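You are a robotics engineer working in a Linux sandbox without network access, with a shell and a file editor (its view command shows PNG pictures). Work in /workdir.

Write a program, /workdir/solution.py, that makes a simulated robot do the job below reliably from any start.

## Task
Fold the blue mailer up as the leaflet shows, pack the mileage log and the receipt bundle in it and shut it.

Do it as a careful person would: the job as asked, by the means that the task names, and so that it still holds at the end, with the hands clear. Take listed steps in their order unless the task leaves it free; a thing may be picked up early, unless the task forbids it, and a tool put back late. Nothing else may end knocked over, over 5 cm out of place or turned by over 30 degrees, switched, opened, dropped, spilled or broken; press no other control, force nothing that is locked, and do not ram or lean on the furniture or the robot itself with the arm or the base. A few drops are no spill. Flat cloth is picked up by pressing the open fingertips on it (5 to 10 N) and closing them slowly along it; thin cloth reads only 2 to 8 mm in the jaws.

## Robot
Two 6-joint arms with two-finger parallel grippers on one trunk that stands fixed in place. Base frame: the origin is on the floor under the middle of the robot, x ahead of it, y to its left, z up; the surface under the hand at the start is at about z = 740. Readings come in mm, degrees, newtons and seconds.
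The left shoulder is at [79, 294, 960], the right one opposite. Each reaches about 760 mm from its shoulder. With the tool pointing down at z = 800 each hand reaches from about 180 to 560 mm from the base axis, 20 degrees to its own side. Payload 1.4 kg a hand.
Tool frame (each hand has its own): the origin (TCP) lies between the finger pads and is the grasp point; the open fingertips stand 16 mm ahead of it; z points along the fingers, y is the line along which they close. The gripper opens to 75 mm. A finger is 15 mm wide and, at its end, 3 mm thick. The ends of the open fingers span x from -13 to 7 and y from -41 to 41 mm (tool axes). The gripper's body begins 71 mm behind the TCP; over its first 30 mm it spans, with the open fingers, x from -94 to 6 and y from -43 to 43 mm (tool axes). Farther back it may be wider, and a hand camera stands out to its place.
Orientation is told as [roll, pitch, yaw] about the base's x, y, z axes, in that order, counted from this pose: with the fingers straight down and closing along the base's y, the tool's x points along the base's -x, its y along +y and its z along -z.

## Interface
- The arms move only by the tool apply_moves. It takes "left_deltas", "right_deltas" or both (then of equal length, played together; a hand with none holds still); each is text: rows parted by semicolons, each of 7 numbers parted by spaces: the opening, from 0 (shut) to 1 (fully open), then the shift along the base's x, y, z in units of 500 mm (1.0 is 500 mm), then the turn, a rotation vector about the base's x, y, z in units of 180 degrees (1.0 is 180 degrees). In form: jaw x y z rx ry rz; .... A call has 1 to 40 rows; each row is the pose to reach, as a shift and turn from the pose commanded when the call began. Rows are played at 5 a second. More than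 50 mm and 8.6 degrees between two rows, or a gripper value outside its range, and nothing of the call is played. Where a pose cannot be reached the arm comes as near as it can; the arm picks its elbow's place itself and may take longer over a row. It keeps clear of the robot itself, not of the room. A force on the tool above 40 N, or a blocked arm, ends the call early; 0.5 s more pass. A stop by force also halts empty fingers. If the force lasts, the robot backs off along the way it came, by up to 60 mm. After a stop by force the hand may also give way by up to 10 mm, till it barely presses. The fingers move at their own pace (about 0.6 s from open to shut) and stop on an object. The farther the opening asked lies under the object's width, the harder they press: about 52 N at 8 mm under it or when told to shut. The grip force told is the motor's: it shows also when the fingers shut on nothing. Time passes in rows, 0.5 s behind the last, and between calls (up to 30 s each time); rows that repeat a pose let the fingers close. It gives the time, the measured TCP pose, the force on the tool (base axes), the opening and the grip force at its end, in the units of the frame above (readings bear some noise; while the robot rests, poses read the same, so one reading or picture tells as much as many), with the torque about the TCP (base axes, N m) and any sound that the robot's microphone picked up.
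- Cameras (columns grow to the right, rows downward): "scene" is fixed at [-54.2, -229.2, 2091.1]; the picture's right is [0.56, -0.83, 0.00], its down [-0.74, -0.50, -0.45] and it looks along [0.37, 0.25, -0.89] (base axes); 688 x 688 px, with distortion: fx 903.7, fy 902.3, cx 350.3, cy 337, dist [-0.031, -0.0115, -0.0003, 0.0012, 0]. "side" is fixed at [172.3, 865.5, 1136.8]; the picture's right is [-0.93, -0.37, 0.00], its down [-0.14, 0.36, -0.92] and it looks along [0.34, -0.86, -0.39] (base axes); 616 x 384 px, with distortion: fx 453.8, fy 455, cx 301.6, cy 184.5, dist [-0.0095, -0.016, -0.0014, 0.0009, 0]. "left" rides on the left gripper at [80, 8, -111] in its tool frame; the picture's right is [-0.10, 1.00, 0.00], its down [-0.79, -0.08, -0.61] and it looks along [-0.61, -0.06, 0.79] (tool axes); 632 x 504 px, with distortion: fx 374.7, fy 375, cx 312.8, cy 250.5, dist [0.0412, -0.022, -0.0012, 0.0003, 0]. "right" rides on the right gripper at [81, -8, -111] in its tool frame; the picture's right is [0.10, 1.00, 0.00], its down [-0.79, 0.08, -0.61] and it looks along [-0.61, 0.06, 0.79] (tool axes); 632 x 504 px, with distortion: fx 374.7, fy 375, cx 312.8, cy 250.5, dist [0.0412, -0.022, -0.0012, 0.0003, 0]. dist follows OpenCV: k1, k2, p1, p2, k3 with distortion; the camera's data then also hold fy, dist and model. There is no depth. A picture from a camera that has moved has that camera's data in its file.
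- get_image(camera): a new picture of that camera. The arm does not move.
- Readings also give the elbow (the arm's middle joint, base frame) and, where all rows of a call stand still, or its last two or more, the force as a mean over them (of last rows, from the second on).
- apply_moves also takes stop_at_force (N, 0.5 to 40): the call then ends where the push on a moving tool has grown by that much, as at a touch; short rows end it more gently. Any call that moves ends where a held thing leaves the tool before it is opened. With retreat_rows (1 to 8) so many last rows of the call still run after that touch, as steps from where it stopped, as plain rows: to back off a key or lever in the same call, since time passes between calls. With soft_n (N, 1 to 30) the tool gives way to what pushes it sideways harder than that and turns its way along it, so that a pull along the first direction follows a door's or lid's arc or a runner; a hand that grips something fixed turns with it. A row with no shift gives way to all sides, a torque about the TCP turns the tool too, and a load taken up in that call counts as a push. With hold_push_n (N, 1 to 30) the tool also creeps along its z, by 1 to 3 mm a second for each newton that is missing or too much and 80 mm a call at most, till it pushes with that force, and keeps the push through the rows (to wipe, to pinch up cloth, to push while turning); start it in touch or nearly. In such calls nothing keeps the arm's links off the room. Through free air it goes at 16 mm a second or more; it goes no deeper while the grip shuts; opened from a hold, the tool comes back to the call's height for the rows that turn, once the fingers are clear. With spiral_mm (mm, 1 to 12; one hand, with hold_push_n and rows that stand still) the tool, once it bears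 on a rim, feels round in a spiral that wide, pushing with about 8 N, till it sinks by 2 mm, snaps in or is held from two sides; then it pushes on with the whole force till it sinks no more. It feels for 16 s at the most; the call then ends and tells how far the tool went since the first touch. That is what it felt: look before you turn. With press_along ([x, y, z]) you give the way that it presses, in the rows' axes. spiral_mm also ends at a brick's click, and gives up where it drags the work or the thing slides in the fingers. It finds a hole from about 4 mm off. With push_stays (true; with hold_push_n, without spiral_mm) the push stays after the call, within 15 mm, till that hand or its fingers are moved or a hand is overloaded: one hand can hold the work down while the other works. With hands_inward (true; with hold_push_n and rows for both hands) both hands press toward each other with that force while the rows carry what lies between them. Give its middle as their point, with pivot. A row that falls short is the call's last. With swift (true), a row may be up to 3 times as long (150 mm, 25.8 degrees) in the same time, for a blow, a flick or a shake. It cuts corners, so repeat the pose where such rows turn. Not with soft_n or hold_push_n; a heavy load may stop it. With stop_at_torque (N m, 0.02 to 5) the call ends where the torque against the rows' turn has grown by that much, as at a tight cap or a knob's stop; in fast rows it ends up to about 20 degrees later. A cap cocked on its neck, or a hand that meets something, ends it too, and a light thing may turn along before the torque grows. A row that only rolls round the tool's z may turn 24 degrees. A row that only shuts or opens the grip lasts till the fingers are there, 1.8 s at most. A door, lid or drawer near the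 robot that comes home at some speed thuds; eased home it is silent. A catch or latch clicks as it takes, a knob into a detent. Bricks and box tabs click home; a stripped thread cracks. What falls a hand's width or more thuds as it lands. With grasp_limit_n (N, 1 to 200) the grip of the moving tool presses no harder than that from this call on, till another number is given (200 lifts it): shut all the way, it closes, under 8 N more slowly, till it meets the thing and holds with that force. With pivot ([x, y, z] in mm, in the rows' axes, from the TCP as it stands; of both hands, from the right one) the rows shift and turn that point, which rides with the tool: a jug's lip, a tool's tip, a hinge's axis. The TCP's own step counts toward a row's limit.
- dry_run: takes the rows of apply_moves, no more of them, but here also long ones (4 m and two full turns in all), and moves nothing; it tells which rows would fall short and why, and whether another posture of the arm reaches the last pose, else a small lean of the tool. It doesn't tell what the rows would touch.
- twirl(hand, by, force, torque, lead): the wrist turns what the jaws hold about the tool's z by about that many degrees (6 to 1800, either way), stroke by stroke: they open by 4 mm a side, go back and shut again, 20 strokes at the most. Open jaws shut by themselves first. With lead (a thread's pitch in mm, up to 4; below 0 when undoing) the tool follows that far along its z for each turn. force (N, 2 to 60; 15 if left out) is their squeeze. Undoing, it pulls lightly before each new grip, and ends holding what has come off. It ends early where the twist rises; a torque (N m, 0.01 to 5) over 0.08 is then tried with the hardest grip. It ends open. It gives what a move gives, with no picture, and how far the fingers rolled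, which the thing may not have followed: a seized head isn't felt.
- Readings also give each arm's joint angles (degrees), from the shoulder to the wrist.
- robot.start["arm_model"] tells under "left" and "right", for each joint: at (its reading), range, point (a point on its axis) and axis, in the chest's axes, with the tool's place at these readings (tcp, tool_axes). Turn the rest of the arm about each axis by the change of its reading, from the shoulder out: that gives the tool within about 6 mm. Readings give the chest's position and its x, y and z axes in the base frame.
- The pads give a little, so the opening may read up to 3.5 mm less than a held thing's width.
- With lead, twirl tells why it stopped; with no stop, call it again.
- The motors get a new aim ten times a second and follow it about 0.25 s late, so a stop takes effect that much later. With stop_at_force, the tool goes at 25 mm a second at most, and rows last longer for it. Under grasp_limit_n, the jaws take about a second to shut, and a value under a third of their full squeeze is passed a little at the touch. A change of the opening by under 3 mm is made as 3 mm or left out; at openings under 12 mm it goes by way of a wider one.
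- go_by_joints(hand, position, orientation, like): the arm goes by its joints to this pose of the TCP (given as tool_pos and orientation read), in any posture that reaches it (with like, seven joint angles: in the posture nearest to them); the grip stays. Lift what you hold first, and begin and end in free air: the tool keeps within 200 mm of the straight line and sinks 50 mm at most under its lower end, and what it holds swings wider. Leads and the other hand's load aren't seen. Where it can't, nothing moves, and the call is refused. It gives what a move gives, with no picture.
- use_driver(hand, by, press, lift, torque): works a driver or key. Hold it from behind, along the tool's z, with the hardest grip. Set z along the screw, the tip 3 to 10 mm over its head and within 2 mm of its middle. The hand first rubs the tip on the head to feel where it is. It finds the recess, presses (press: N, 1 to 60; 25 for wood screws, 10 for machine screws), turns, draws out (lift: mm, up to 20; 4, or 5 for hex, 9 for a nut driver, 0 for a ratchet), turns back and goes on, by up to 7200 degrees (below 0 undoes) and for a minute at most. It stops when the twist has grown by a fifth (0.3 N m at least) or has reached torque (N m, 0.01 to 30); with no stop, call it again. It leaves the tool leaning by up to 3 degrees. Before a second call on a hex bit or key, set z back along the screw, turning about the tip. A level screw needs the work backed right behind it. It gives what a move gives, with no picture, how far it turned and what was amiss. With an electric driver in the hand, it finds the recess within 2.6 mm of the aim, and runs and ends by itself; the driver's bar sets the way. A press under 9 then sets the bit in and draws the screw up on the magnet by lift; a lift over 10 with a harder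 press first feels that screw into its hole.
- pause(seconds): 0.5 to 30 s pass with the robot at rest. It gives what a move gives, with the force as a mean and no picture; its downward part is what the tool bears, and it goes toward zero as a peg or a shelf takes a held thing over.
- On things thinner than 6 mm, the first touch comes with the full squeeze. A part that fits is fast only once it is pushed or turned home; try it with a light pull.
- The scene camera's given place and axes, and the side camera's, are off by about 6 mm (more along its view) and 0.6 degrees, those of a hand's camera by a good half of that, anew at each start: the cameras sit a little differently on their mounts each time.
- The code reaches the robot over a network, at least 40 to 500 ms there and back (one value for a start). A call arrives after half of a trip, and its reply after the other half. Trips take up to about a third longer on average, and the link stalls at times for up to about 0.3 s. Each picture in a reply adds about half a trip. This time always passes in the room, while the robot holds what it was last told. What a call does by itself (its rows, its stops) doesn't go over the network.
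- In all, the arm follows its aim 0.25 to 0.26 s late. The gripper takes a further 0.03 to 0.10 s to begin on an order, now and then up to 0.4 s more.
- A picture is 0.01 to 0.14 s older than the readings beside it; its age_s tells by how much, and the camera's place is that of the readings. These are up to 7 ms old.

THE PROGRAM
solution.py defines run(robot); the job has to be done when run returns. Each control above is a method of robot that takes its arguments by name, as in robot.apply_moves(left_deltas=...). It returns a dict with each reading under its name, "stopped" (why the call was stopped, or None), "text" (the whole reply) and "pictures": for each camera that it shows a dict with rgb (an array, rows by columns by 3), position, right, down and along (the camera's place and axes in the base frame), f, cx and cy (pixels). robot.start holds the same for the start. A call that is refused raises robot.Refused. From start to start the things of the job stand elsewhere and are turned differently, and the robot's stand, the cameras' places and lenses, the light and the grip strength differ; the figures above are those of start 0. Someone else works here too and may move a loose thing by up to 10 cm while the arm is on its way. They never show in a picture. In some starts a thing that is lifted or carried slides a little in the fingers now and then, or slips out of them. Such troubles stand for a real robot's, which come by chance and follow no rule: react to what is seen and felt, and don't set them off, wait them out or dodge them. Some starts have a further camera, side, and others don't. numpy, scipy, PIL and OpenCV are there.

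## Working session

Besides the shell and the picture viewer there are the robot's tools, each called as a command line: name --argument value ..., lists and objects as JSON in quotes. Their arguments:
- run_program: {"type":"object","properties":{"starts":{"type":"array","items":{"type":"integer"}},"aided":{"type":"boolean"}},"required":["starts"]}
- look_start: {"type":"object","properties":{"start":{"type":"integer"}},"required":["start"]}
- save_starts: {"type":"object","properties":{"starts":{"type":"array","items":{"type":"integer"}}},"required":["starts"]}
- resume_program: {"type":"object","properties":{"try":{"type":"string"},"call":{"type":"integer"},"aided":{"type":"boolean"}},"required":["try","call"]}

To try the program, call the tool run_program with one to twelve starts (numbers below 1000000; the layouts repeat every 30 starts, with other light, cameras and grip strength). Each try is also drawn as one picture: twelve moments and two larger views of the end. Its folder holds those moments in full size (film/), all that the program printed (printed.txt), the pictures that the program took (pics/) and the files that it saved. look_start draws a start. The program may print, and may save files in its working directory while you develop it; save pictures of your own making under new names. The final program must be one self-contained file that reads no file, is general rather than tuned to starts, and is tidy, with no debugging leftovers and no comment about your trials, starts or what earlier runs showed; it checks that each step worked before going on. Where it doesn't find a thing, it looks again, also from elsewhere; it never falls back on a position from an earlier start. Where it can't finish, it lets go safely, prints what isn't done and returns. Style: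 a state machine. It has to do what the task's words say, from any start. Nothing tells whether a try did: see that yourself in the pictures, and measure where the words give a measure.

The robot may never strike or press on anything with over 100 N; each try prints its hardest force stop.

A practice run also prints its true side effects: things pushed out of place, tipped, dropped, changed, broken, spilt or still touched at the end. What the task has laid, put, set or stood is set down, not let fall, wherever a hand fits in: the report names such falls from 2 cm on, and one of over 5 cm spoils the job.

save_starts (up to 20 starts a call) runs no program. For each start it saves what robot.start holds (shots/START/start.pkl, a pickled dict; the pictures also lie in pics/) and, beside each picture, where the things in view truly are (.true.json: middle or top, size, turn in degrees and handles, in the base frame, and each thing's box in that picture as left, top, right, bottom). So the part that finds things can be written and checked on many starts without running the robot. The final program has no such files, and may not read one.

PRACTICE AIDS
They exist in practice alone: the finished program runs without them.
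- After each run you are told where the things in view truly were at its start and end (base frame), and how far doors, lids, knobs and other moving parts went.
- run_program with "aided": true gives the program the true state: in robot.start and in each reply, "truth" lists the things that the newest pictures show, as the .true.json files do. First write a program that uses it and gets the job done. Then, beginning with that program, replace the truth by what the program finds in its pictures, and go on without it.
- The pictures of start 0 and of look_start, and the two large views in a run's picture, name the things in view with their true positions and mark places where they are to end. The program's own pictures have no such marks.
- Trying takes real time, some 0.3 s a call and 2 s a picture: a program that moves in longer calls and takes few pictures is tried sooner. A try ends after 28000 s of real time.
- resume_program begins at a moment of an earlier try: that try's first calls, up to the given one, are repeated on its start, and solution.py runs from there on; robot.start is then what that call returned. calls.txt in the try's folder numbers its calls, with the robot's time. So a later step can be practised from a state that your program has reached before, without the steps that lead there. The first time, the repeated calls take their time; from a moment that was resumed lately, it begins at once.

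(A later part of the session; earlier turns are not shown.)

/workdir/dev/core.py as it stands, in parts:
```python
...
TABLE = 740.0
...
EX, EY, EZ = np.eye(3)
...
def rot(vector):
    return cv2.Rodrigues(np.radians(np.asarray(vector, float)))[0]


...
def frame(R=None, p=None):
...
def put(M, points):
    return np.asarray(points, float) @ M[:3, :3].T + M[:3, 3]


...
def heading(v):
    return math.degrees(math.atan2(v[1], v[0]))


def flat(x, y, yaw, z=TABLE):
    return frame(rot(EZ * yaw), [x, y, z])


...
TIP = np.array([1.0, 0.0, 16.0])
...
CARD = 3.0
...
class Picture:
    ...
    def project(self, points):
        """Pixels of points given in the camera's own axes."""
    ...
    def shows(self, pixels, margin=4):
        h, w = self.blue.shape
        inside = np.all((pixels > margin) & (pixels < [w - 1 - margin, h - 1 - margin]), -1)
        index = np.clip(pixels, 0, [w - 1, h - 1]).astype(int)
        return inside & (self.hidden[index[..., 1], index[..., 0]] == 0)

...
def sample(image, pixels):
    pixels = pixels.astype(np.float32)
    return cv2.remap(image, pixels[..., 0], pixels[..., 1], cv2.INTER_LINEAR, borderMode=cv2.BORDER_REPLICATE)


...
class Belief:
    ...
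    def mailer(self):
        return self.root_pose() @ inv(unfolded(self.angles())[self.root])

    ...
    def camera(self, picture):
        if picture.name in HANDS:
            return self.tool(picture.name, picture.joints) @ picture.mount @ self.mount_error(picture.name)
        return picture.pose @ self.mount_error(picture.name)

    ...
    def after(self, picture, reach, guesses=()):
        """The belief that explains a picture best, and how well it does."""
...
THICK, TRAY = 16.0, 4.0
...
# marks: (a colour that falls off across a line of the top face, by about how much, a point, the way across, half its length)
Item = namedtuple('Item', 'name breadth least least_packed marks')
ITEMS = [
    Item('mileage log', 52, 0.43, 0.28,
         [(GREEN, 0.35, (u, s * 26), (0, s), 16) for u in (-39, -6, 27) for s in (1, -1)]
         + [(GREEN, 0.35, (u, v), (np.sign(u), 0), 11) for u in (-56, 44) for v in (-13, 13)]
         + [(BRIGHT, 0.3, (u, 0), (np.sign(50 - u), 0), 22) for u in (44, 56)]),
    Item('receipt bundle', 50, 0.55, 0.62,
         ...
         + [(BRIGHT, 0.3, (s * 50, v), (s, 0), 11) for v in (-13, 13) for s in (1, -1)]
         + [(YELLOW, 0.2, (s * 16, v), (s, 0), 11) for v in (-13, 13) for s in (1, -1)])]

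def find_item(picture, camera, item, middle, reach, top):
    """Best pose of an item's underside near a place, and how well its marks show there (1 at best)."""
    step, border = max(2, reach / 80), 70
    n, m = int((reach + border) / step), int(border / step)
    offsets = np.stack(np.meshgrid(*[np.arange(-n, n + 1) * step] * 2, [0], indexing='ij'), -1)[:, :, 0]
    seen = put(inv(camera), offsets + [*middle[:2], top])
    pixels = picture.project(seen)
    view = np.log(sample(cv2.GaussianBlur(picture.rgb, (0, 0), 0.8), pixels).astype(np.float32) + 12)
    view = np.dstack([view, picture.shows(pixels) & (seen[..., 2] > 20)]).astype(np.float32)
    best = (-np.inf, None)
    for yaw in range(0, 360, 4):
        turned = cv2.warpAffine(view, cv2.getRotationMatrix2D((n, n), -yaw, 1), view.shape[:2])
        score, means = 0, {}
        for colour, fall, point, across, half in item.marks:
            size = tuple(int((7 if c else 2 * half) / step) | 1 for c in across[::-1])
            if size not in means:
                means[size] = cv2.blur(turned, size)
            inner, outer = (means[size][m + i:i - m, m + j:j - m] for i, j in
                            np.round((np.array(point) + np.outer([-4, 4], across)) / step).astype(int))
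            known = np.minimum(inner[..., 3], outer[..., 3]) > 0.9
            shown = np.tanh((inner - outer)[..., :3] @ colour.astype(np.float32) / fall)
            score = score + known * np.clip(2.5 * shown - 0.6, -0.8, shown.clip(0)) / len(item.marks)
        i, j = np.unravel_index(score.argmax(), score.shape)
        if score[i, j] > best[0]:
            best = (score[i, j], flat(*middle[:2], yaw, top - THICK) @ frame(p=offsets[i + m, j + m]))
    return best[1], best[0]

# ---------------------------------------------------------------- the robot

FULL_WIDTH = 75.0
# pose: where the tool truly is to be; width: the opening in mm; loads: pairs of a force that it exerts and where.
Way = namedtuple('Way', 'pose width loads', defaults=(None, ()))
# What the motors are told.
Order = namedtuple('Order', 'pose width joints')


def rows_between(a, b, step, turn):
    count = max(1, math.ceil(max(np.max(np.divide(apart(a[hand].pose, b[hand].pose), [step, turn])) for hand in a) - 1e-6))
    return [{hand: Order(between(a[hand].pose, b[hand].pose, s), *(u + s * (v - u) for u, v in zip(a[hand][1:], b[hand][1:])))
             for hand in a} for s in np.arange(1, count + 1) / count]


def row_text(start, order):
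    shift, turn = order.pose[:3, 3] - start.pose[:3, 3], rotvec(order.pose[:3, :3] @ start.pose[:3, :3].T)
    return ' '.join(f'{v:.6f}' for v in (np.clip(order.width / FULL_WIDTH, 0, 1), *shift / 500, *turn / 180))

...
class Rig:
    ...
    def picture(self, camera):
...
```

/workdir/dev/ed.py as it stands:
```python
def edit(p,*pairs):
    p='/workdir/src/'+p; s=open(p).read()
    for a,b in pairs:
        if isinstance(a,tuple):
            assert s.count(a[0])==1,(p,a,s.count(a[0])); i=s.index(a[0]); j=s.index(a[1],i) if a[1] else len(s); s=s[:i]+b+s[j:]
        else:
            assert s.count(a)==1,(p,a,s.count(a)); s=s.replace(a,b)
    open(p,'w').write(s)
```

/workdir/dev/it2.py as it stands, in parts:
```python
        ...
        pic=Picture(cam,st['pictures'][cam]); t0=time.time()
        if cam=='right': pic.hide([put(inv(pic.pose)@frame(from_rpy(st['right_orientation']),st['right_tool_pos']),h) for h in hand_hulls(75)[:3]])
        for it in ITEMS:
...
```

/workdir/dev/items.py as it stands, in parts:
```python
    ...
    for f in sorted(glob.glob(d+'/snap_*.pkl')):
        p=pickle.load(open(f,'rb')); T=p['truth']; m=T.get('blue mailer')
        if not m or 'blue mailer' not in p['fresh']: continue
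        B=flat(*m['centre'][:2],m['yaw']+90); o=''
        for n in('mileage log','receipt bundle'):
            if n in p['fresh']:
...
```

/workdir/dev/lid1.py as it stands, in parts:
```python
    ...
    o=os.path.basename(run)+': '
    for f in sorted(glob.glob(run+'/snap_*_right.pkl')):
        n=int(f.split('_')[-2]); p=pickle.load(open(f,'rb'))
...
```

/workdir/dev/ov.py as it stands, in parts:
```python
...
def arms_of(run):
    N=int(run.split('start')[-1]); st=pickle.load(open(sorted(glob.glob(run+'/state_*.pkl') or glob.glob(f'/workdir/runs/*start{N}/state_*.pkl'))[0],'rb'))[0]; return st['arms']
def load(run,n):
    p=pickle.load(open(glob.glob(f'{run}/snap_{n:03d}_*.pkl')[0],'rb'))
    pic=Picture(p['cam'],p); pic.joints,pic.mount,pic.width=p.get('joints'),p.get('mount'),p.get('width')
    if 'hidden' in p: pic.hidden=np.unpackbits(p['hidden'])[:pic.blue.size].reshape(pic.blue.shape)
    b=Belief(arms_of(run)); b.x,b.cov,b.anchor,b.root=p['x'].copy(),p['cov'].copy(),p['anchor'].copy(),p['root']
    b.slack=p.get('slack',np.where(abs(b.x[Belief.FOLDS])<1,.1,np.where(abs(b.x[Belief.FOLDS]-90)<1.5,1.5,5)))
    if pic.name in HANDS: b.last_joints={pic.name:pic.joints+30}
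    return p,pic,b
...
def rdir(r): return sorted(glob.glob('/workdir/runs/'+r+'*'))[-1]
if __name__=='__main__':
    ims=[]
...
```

View /workdir/pics/v.png

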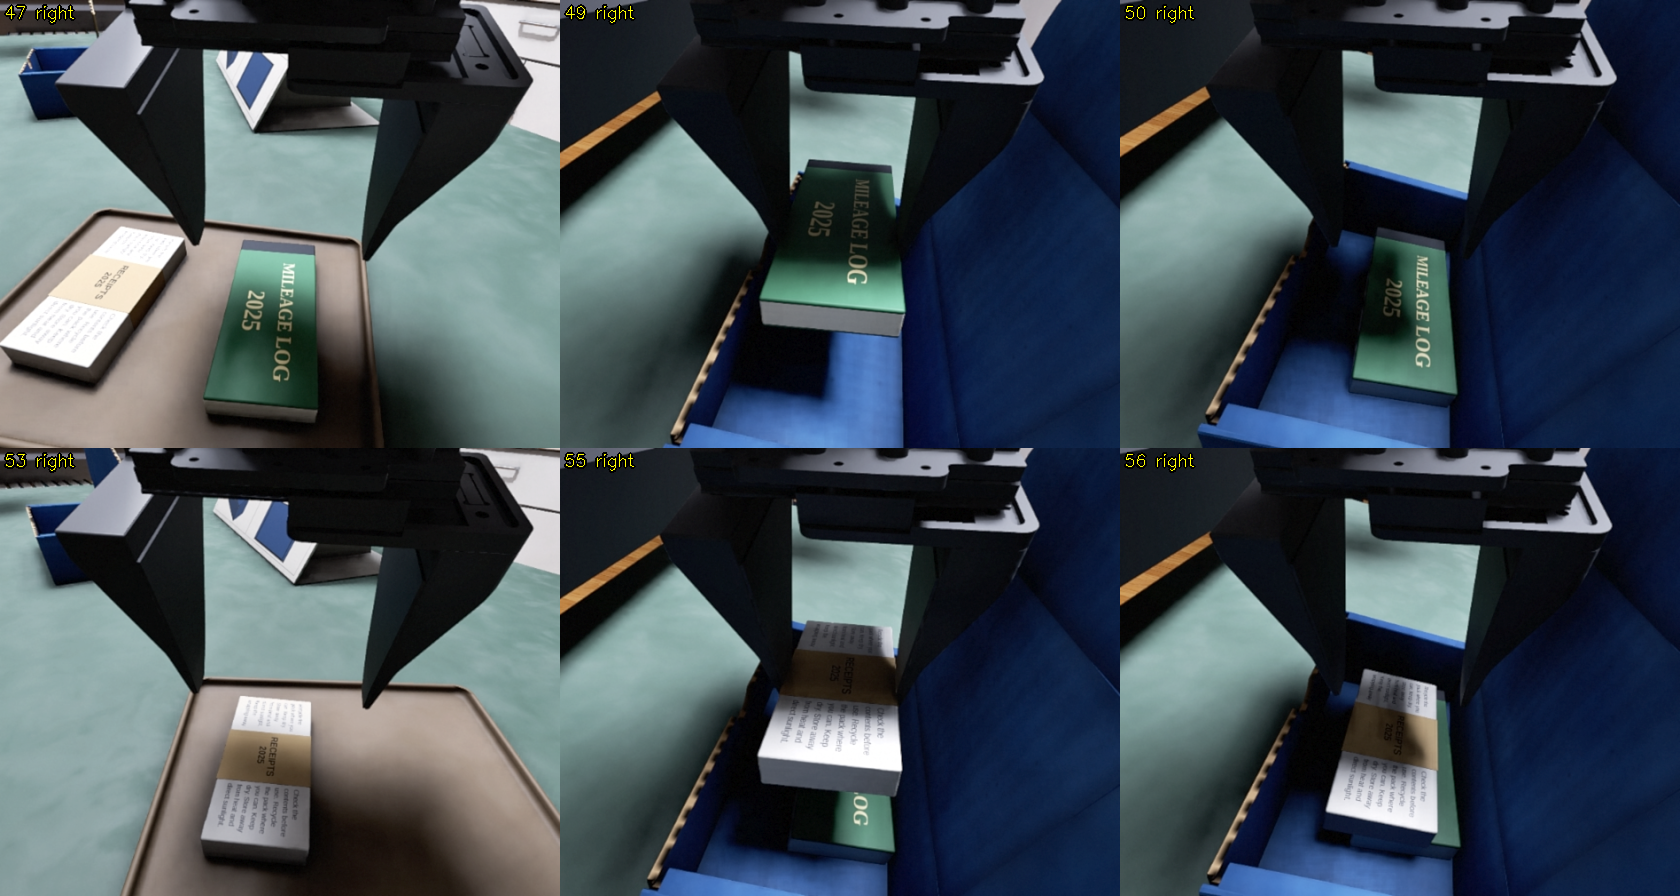

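```bash
cd /workdir/dev; cat > inhand.py <<'E'
from ov import *
np.set_printoptions(precision=1,suppress=True)
for r in sys.argv[1:]:
  for d in sorted(glob.glob('/workdir/runs/'+r+'*')):
    for f in sorted(glob.glob(d+'/snap_*_right.pkl')):
        n=int(f.split('snap_')[1][:3]); p=pickle.load(open(f,'rb')); T=p['truth']; m=T.get('blue mailer')
        if not p.get('own') or not m or n<40: continue
        Bt=flat(*m['centre'][:2],m['yaw']+90)
        for lv,it in enumerate(ITEMS):
            if it.name not in p['fresh']: continue
            c=put(inv(Bt),T[it.name]['centre'])
            held=norm(c[:2])<40 and c[2]>60; 
            inside=norm(c[:2])<40 and c[2]<40 and abs(p['width']-it.breadth-5)<1
            if not(held or inside): continue
            p,pic,b=load(d,n); b,seen=b.after(pic,25) if held else (b,None); cam=b.camera(pic); B=b.mailer()
            if held:
                tool=b.tool('right',pic.joints); tip=put(tool,TIP)
                plane=frame(B[:3,:3]@rot(EY*-12),tip)@frame(p=[0,0,-3])
                pose,fit=find_item(pic,inv(plane)@cam,it,(0,0),30,THICK); pose=plane@pose
            else: pose,fit=find_item(pic,cam,it,B[:2,3],30,TABLE+CARD+THICK*(lv+1))
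            s=put(inv(B)@pose,[0,0,8])
            print(d[-11:],n,it.name[8:],'held' if held else 'in  ','fit %.2f'%fit,'seen',s,'true',c,'err',s-c,'tilt',T[it.name].get('tilt'), 'tip',put(inv(B),tip) if held else '')
E
python3 inhand.py 091 092 094
```

```text
091_start10 48 log held fit 0.32 seen [-9.1 -8.5 84.8] true [-8. -5. 83.] err [-1.1 -3.5  1.8] tilt 11 tip [-7.8 -2.5 80. ]
091_start10 49 log in   fit 0.37 seen [  8.3 -11.8  11. ] true [10. -1. 11.] err [ -1.7 -10.8   0. ] tilt 0 tip 
091_start10 54 bundle held fit 0.43 seen [-5.7 -2.8 87.9] true [-4.  2. 85.] err [-1.7 -4.8  2.9] tilt 11 tip [-2.9 -0.6 83.3]
091_start10 55 bundle in   fit 0.99 seen [ 4.   2.1 27. ] true [ 3.  3. 27.] err [ 1.  -0.9  0. ] tilt 0 tip 
091_start13 48 log held fit 0.35 seen [ -3.8 -19.2  84.3] true [ -7. -14.  80.] err [ 3.2 -5.2  4.3] tilt 12 tip [-4.1 -3.1 79.1]
091_start13 49 log in   fit 0.37 seen [ 9.4 12.5 11. ] true [ 10. -12.  11.] err [-0.6 24.5 -0. ] tilt 0 tip 
091_start13 60 bundle held fit 0.44 seen [-24.  -11.3  82.2] true [-5.  2. 80.] err [-19.  -13.3   2.2] tilt 12 tip [-2.6  0.7 81.6]
091_start13 61 bundle in   fit 0.99 seen [ 5.9  4.2 27. ] true [ 3.  2. 27.] err [2.9 2.2 0. ] tilt 0 tip 
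091_start27 48 log held fit 0.31 seen [ -9.5 -23.9  87.5] true [ -8.8 -10.2  79. ] err [ -0.7 -13.7   8.5] tilt 11 tip [-7.8 -1.9 82.8]
091_start27 49 log in   fit 0.53 seen [ 7.8 -6.2 11. ] true [ 9.1 -7.8 11. ] err [-1.3  1.6 -0. ] tilt 0 tip 
091_start27 54 bundle held fit 0.43 seen [ 18.5 -10.   89.5] true [-0.  2. 78.] err [ 18.6 -12.   11.5] tilt 11 tip [-0.6 -2.1 80.3]
091_start27 55 bundle in   fit 0.99 seen [ 3.8  4.2 27. ] true [ 3.9  4.1 27. ] err [-0.1  0.1 -0. ] tilt 0 tip 
092_start12 48 log held fit 0.25 seen [ -4.3 -15.4  82.2] true [-3.4 -9.3 75. ] err [-0.9 -6.2  7.2] tilt 11 tip [-1.7 -3.4 77.6]
092_start12 49 log in   fit 0.59 seen [ 7.6 10.3 11. ] true [ 9.3 -3.4 11. ] err [-1.6 13.6  0. ] tilt 0 tip 
092_start12 60 bundle held fit 0.47 seen [ 8.  -9.8 90.2] true [-4.4  5.7 78. ] err [ 12.4 -15.5  12.2] tilt 13 tip [-2.4 -1.8 82.9]
092_start12 61 bundle in   fit 0.99 seen [ 5.7  6.3 27. ] true [ 1.5  7.1 27. ] err [ 4.2 -0.9  0. ] tilt 0 tip 
092_start13 54 log held fit 0.20 seen [-2.5 -5.7 84.3] true [-7.  -0.4 78. ] err [ 4.5 -5.4  6.3] tilt 12 tip [-5.2 -3.4 78.7]
092_start13 55 log in   fit 0.61 seen [ 9.9  4.2 11. ] true [10.8  3.6 11. ] err [-0.9  0.6  0. ] tilt 0 tip 
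092_start13 60 bundle held fit 0.46 seen [-20.   -8.3  82.8] true [-6.1  2.7 81. ] err [-13.9 -11.    1.8] tilt 12 tip [-3.4  0.3 81.3]
092_start13 61 bundle in   fit 0.99 seen [ 4.  4. 27.] true [ 1.8  3.1 27. ] err [2.1 0.9 0. ] tilt 0 tip 
092_start21 48 log held fit 0.40 seen [ -1.  -21.6  83.5] true [-0.6 -5.1 79. ] err [ -0.3 -16.5   4.5] tilt 12 tip [-1.8 -3.7 78.2]
092_start21 49 log in   fit 0.37 seen [ 10.4 -11.6  11. ] true [10.1 -1.3 11. ] err [  0.3 -10.3  -0. ] tilt 0 tip 
092_start21 54 bundle held fit 0.43 seen [-13.3 -13.7  82.2] true [-3.8 -3.3 81. ] err [ -9.5 -10.4   1.2] tilt 12 tip [-4.  -4.1 79.1]
092_start21 55 bundle in   fit 0.99 seen [ 3.9  2.2 27. ] true [ 4.8  3.3 27. ] err [-0.9 -1.2 -0. ] tilt 0 tip 
/094_start1 65 log held fit 0.17 seen [ -7.2 -20.   85.6] true [ -6.3 -10.5  79. ] err [-0.9 -9.5  6.6] tilt 11 tip [-6.7 -4.  80.6]
/094_start1 66 log in   fit 0.49 seen [10.   0.2 11. ] true [ 9.4 -7.5 11. ] err [0.6 7.8 0. ] tilt 0 tip 
/094_start1 71 bundle held fit 0.53 seen [-10.8  -2.4  86.4] true [-1.9 -1.1 79. ] err [-8.8 -1.3  7.4] tilt 12 tip [-6.5  2.2 82.2]
/094_start1 72 bundle in   fit 0.90 seen [ 6.   1.9 27. ] true [13.3 -5.3 27. ] err [-7.3  7.3  0. ] tilt 0 tip 
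/094_start4 49 log held fit 0.18 seen [ -8.1 -19.9  83.5] true [-5.6 -4.5 80. ] err [ -2.5 -15.4   3.5] tilt 13 tip [-5.7 -3.8 78.9]
/094_start4 50 log in   fit 0.40 seen [10.2 -7.7 11. ] true [11.  1. 11.] err [-0.7 -8.7 -0. ] tilt 0 tip 
/094_start4 55 bundle held fit 0.44 seen [-20.8 -10.4  81.9] true [-3.1  0.7 79. ] err [-17.7 -11.2   2.9] tilt 13 tip [-4.1 -1.8 80.3]
/094_start4 56 bundle in   fit 0.98 seen [ 3.9  4.1 27. ] true [ 5.7  3.5 27. ] err [-1.8  0.6  0. ] tilt 0 tip 
/094_start8 49 log held fit 0.28 seen [-6.7 -8.2 84.2] true [-11.1  15.3  76. ] err [  4.4 -23.5   8.2] tilt 11 tip [-8.6 -2.7 78.7]
/094_start8 50 log in   fit 0.57 seen [11.3  9.  11. ] true [14.9 16.1 11. ] err [-3.6 -7.1 -0. ] tilt 0 tip 
/094_start8 55 bundle held fit 0.43 seen [-2.6 -8.6 86.1] true [-1.2  2.9 78. ] err [ -1.4 -11.6   8.1] tilt 11 tip [-0.3 -2.5 81.5]
/094_start8 56 bundle in   fit 0.99 seen [ 2.  8. 27.] true [ 1.5  7.1 27. ] err [ 0.5  0.9 -0. ] tilt 0 tip 
```

```bash
cd /workdir/dev; cat > logrect.py <<'E'
from ov import *
np.set_printoptions(precision=1,suppress=True)
def rect(pic,cam,pose,k=2):
    g=np.stack(np.meshgrid(np.arange(-90,90,1/k),np.arange(-45,45,1/k),[THICK]),-1)[:,:,0]
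    px=pic.project(put(inv(cam)@pose,g)); im=sample(pic.rgb,px)[...,::-1]; im=(255*(im/255.)**.7).astype(np.uint8); im[~pic.shows(px)]=im[~pic.shows(px)]*.7+[0,0,70]
    return np.ascontiguousarray(im)
def cases(rs):
  for r in rs:
   for d in sorted(glob.glob('/workdir/runs/'+r+'*')):
    for f in sorted(glob.glob(d+'/snap_*_right.pkl')):
        n=int(f.split('snap_')[1][:3]); p=pickle.load(open(f,'rb')); T=p['truth']; m=T.get('blue mailer')
        if not p.get('own') or not m or n<40 or 'mileage log' not in p['fresh']: continue
        it=ITEMS[0]; t=T[it.name]; Bt=flat(*m['centre'][:2],m['yaw']+90); c=put(inv(Bt),t['centre'])
        kind='held' if norm(c[:2])<40 and c[2]>60 and abs(p['width']-52)<3 else 'in' if norm(c[:2])<40 and c[2]<20 and abs(p['width']-57)<1 else 'tray' if norm(c[:2])>100 and p['width']>70 and norm(np.subtract(t['centre'],p['read']['right_tool_pos'])[:2])<50 else None
        if kind: yield d,n,kind,t,c
if __name__=='__main__':
  ims=[]; it=ITEMS[0]
  for d,n,kind,t,c in cases(sys.argv[1:]):
        p,pic,b=load(d,n); cam=b.camera(pic); B=b.mailer()
        if kind=='held': continue
        if kind=='tray': pose,fit=find_item(pic,cam,it,t['centre'],110,TABLE+TRAY+THICK)
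        else: pose,fit=find_item(pic,cam,it,B[:2,3],30,TABLE+CARD+THICK)
        im=rect(pic,cam,pose)
        cv2.rectangle(im,(180-112,90-52),(180+112,90+52),(0,255,255),1); cv2.line(im,(180+88,38),(180+88,142),(0,0,255),1)
        cv2.putText(im,f"{d[-11:]} {n} {kind} {fit:.2f} dyaw {(heading(pose[:3,0])-t['yaw']+180)%360-180:.0f}",(2,12),0,.42,(255,255,255),1); ims.append(im)
  while len(ims)%4: ims.append(ims[0]*0)
  cv2.imwrite('/workdir/pics/v.png',np.vstack([np.hstack(ims[i:i+4]) for i in range(0,len(ims),4)]))
E
python3 logrect.py 091 092 094
```

```text
(no output)
```

View /workdir/pics/v.png

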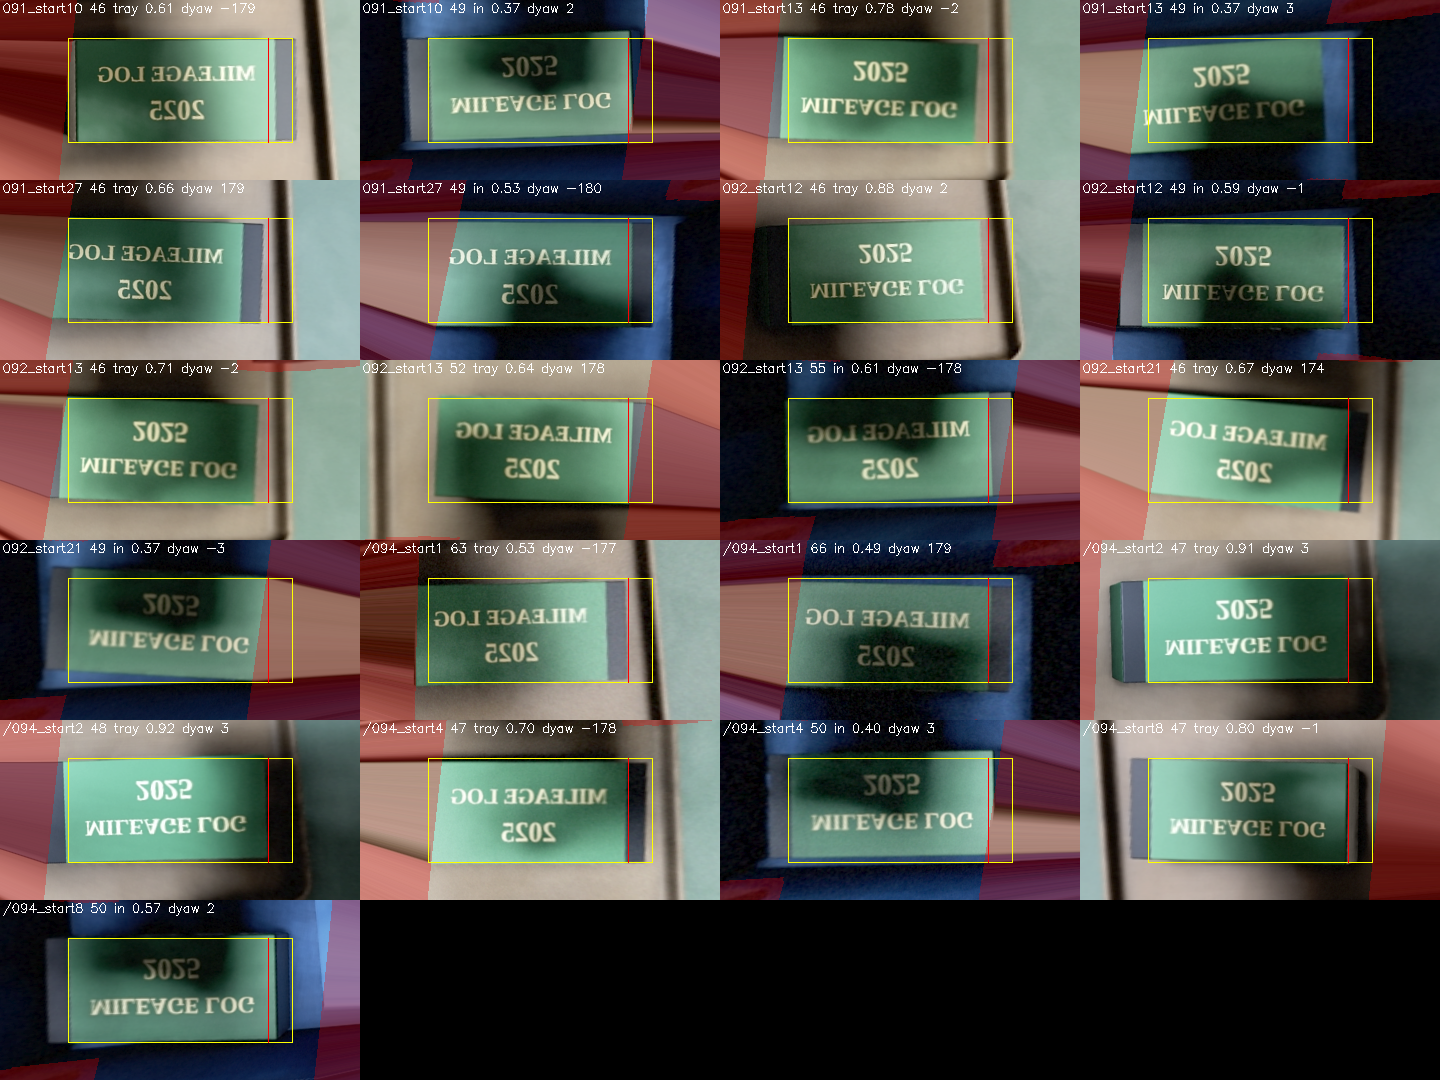

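```bash
cd /workdir/dev; cat > e1.py <<'E'
from ed import edit
edit('c_witems.py',
("Item = namedtuple('Item', 'name breadth least least_packed marks')",
 "# tint: how much a pixel has of the colour that is its own; patches: where and how much of it the top face has.\n"
 "Item = namedtuple('Item', 'name breadth least least_packed marks tint patches')"),
("(np.sign(50 - u), 0), 22) for u in (44, 56)]),",
 "(np.sign(50 - u), 0), 22) for u in (44, 56)],\n"
 "         lambda r, g, b: g - np.maximum(r, b), [((-56, 44), (-26, 26), 1), ((-41, 41), (-15, -7), 0.4), ((-14, 14), (7, 16), 0.4)]),"),
("for v in (-13, 13) for s in (1, -1)])]","for v in (-13, 13) for s in (1, -1)],\n         lambda r, g, b: np.minimum(r, g) - b, [((-16, 16), (-25, 25), 1)])]"),
("    return best[1], best[0]\n",'''    return best[1], best[0]


def centre_item(picture, camera, item, pose):
    """Slides a pose along the item till the colours of its top face fit best."""
    u, v = np.meshgrid(np.arange(-85.0, 86), np.arange(-20.0, 21))
    pixels = picture.project(put(inv(camera) @ pose, np.dstack([u, v, np.full(u.shape, THICK)])))
    tint = item.tint(*np.moveaxis(np.log(sample(picture.rgb, pixels).astype(np.float32) + 12), 2, 0))
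    known = picture.shows(pixels)
    tint = np.clip(2 * tint / max(np.percentile(tint * known, 92), 0.15) - 0.7, 0, 1)

    def misfit(guess):
        shift, end = guess
        face = np.zeros(u.shape)
        for (u0, u1), (v0, v1), share in item.patches:
            face[(u0 <= end * (u - shift)) & (end * (u - shift) < u1) & (v0 <= end * v) & (end * v < v1)] = share
        return np.sum(known * (tint - face) ** 2)

    return pose @ frame(p=min(itertools.product(range(-25, 26), (1, -1)), key=misfit)[0] * EX)
'''))
E
python3 e1.py; python3 mk.py; cat > inhand.py <<'E'
from ov import *
from logrect import rect
import core,functools
np.set_printoptions(precision=1,suppress=True)
ims=[]
for r in sys.argv[1:]:
  for d in sorted(glob.glob('/workdir/runs/'+r+'*')):
    o=''
    for f in sorted(glob.glob(d+'/snap_*_right.pkl')):
        n=int(f.split('snap_')[1][:3]); p=pickle.load(open(f,'rb')); T=p['truth']; m=T.get('blue mailer')
        if not p.get('own') or not m or n<40: continue
        Bt=flat(*m['centre'][:2],m['yaw']+90)
        for lv,it in enumerate(ITEMS):
            if it.name not in p['fresh']: continue
            c=put(inv(Bt),T[it.name]['centre'])
            held=norm(c[:2])<40 and c[2]>60; 
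            inside=norm(c[:2])<40 and c[2]<40 and abs(p['width']-it.breadth-5)<1
            if not(held or inside): continue
            p,pic,b=load(d,n); b,seen=b.after(pic,25); cam=b.camera(pic); B=b.mailer()
            if held:
                tool=b.tool('right',pic.joints); tip=put(tool,TIP)
                pose=frame(B[:3,:3]@rot(EY*-12)@rot(EZ*90),tip)@frame(p=[0,0,-3])
            else: pose,fit=find_item(pic,cam,it,B[:2,3],30,TABLE+CARD+THICK*(lv+1))
            pose=centre_item(pic,cam,it,pose); s=put(inv(B)@pose,[0,0,8])
            o+=f" | {it.name[8:]} {'held' if held else 'in'} y {c[1]:+.0f} err {s[1]-c[1]:+.0f}"
            if held:
                im=rect(pic,cam,pose); h=56 if lv==0 else 50; cv2.rectangle(im,(180-2*h,90-52),(180+2*h,90+52),(0,255,255),1); ims.append(im)
    if o: print(d[-11:],o)
while len(ims)%4: ims.append(ims[0]*0)
cv2.imwrite('/workdir/pics/v.png',np.vstack([np.hstack(ims[i:i+4]) for i in range(0,len(ims),4)]))
E
python3 inhand.py 091 092 094
```

```text
091_start10  | log held y -5 err -3 | log in y -1 err -1 | bundle held y +2 err -4 | bundle in y +3 err -1
091_start13  | log held y -14 err -5 | log in y -12 err -0 | bundle held y +2 err -6 | bundle in y +2 err -1
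091_start27  | log held y -10 err -14 | log in y -8 err +0 | bundle held y +2 err -9 | bundle in y +4 err -2
092_start12  | log held y -9 err -10 | log in y -3 err -1 | bundle held y +6 err -13 | bundle in y +7 err -2
092_start13  | log held y -0 err -4 | log in y +4 err +1 | bundle held y +3 err -5 | bundle in y +3 err -0
092_start21  | log held y -5 err -5 | log in y -1 err -0 | bundle held y -3 err -7 | bundle in y +3 err -2
/094_start1  | log held y -10 err -3 | log in y -8 err -13 | bundle held y -1 err +1 | bundle in y -5 err -0
/094_start4  | log held y -5 err -1 | log in y +1 err -1 | bundle held y +1 err -8 | bundle in y +4 err +1
/094_start8  | log held y +15 err -8 | log in y +16 err +0 | bundle held y +3 err -10 | bundle in y +7 err -2
```

View /workdir/pics/v.png

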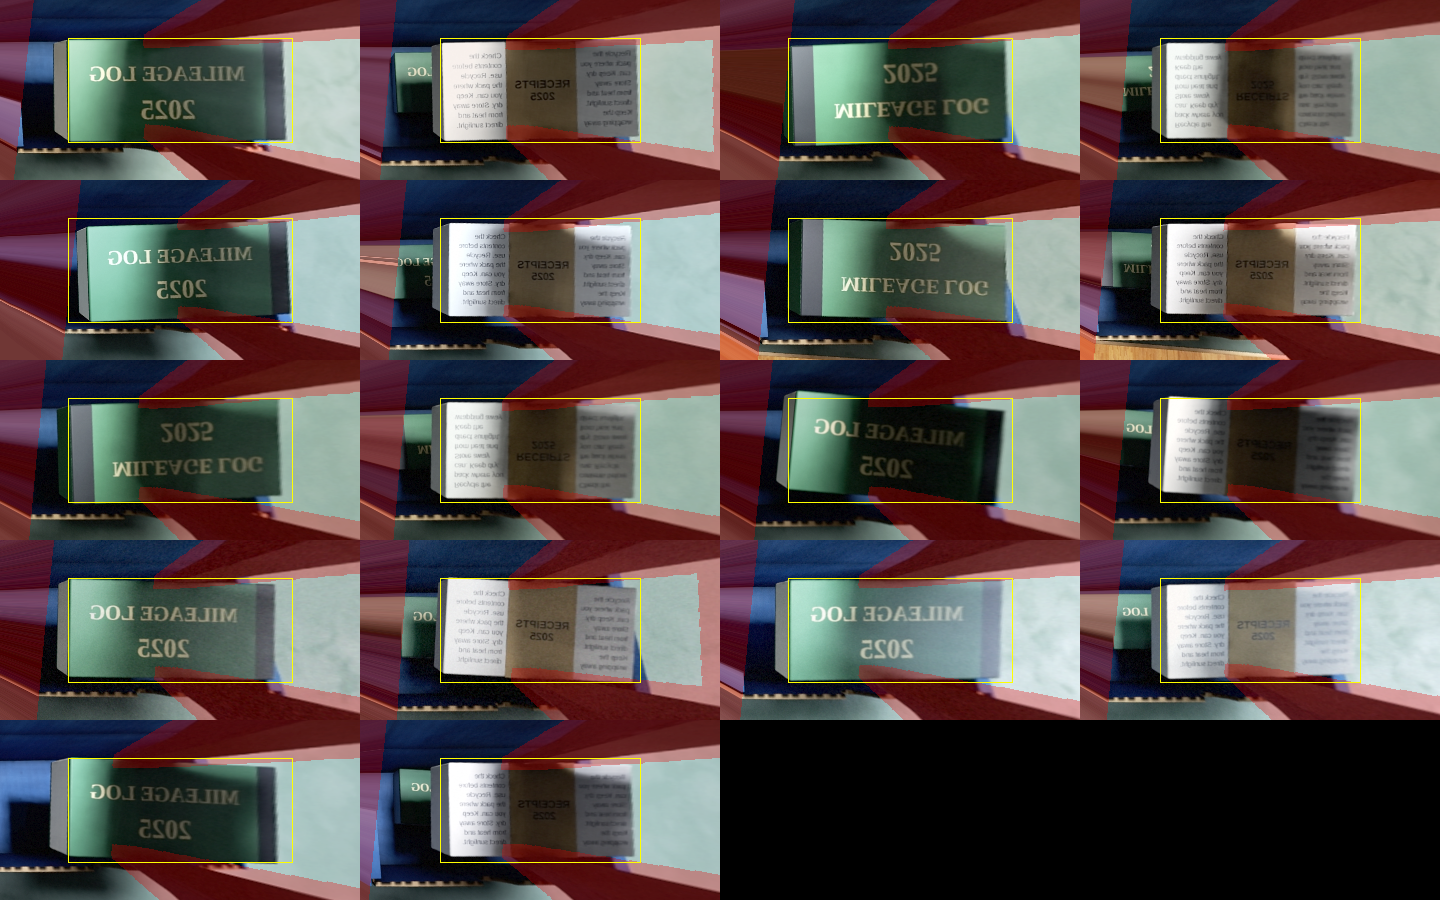

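```bash
cd /workdir; ls; ls dev; wc -l src/*.py; cat dev/exp.py; cat solution.py
```

```text
dev
lg
ll
pics
runs
shots
solution.py
src
start0
__pycache__
allfake.sh
avg.py
body.py
cal22.pkl
calfit.py
calfit2.py
clear.py
core.py
core086.py
dbg.py
design.py
dv.py
e1.py
ed.py
ev1.py
ev2.py
ev3.py
exp.py
exp_right.py
fa.py
fake.py
fitk.py
inhand.py
it1.py
it2.py
items.py
lagfit.py
lagfit2.py
lagfit3.py
lay.py
ld1.py
ld2.py
ld3.py
ld4.py
lib.py
lid1.py
logrect.py
mk.py
o1.py
o2.py
o3.py
o4.py
o5.py
o6.py
o7.py
o8.py
opt.py
ov.py
p1.py
p2.py
p3.py
p4.py
pk1.py
pk2.py
pp.py
pr.py
rect.py
sc2.py
sc3.py
sc4.py
scan.sh
sheet.py
src_086
src_093
stub.py
t1.py
t2.py
t3.py
t9.py
tips.py
top.py
top2.py
tray.py
vis0.py
which
zoom.py
  165 src/a_geom.py
  147 src/b_mailer.py
  345 src/c_vision.py
   67 src/c_witems.py
  340 src/d_rig.py
  802 src/e_steps.py
  111 src/f_machine.py
 1977 total
from pr import *
def run(robot):
    g=load(robot,'094_start3','094_start20'); g.until='llock'; g.troubles=3
    f=g.roll_strip
    def roll(hand):
        try: f(hand)
        finally: show(g,'rolled',hand)
    g.roll_strip=roll
    f2=g.wait
    def rr(t):
        show(g,'wait','left'); g.snap('wait','left','side'); f2(t)
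    g.wait=rr
    g.run(g.work)
import sys; sys.path.insert(0,'/workdir/dev')
import exp
def run(robot):
    import io, contextlib, traceback
    with open('log.txt','w') as f, contextlib.redirect_stdout(f):
        try: exp.run(robot)
        except Exception: print(traceback.format_exc()[-700:])
```

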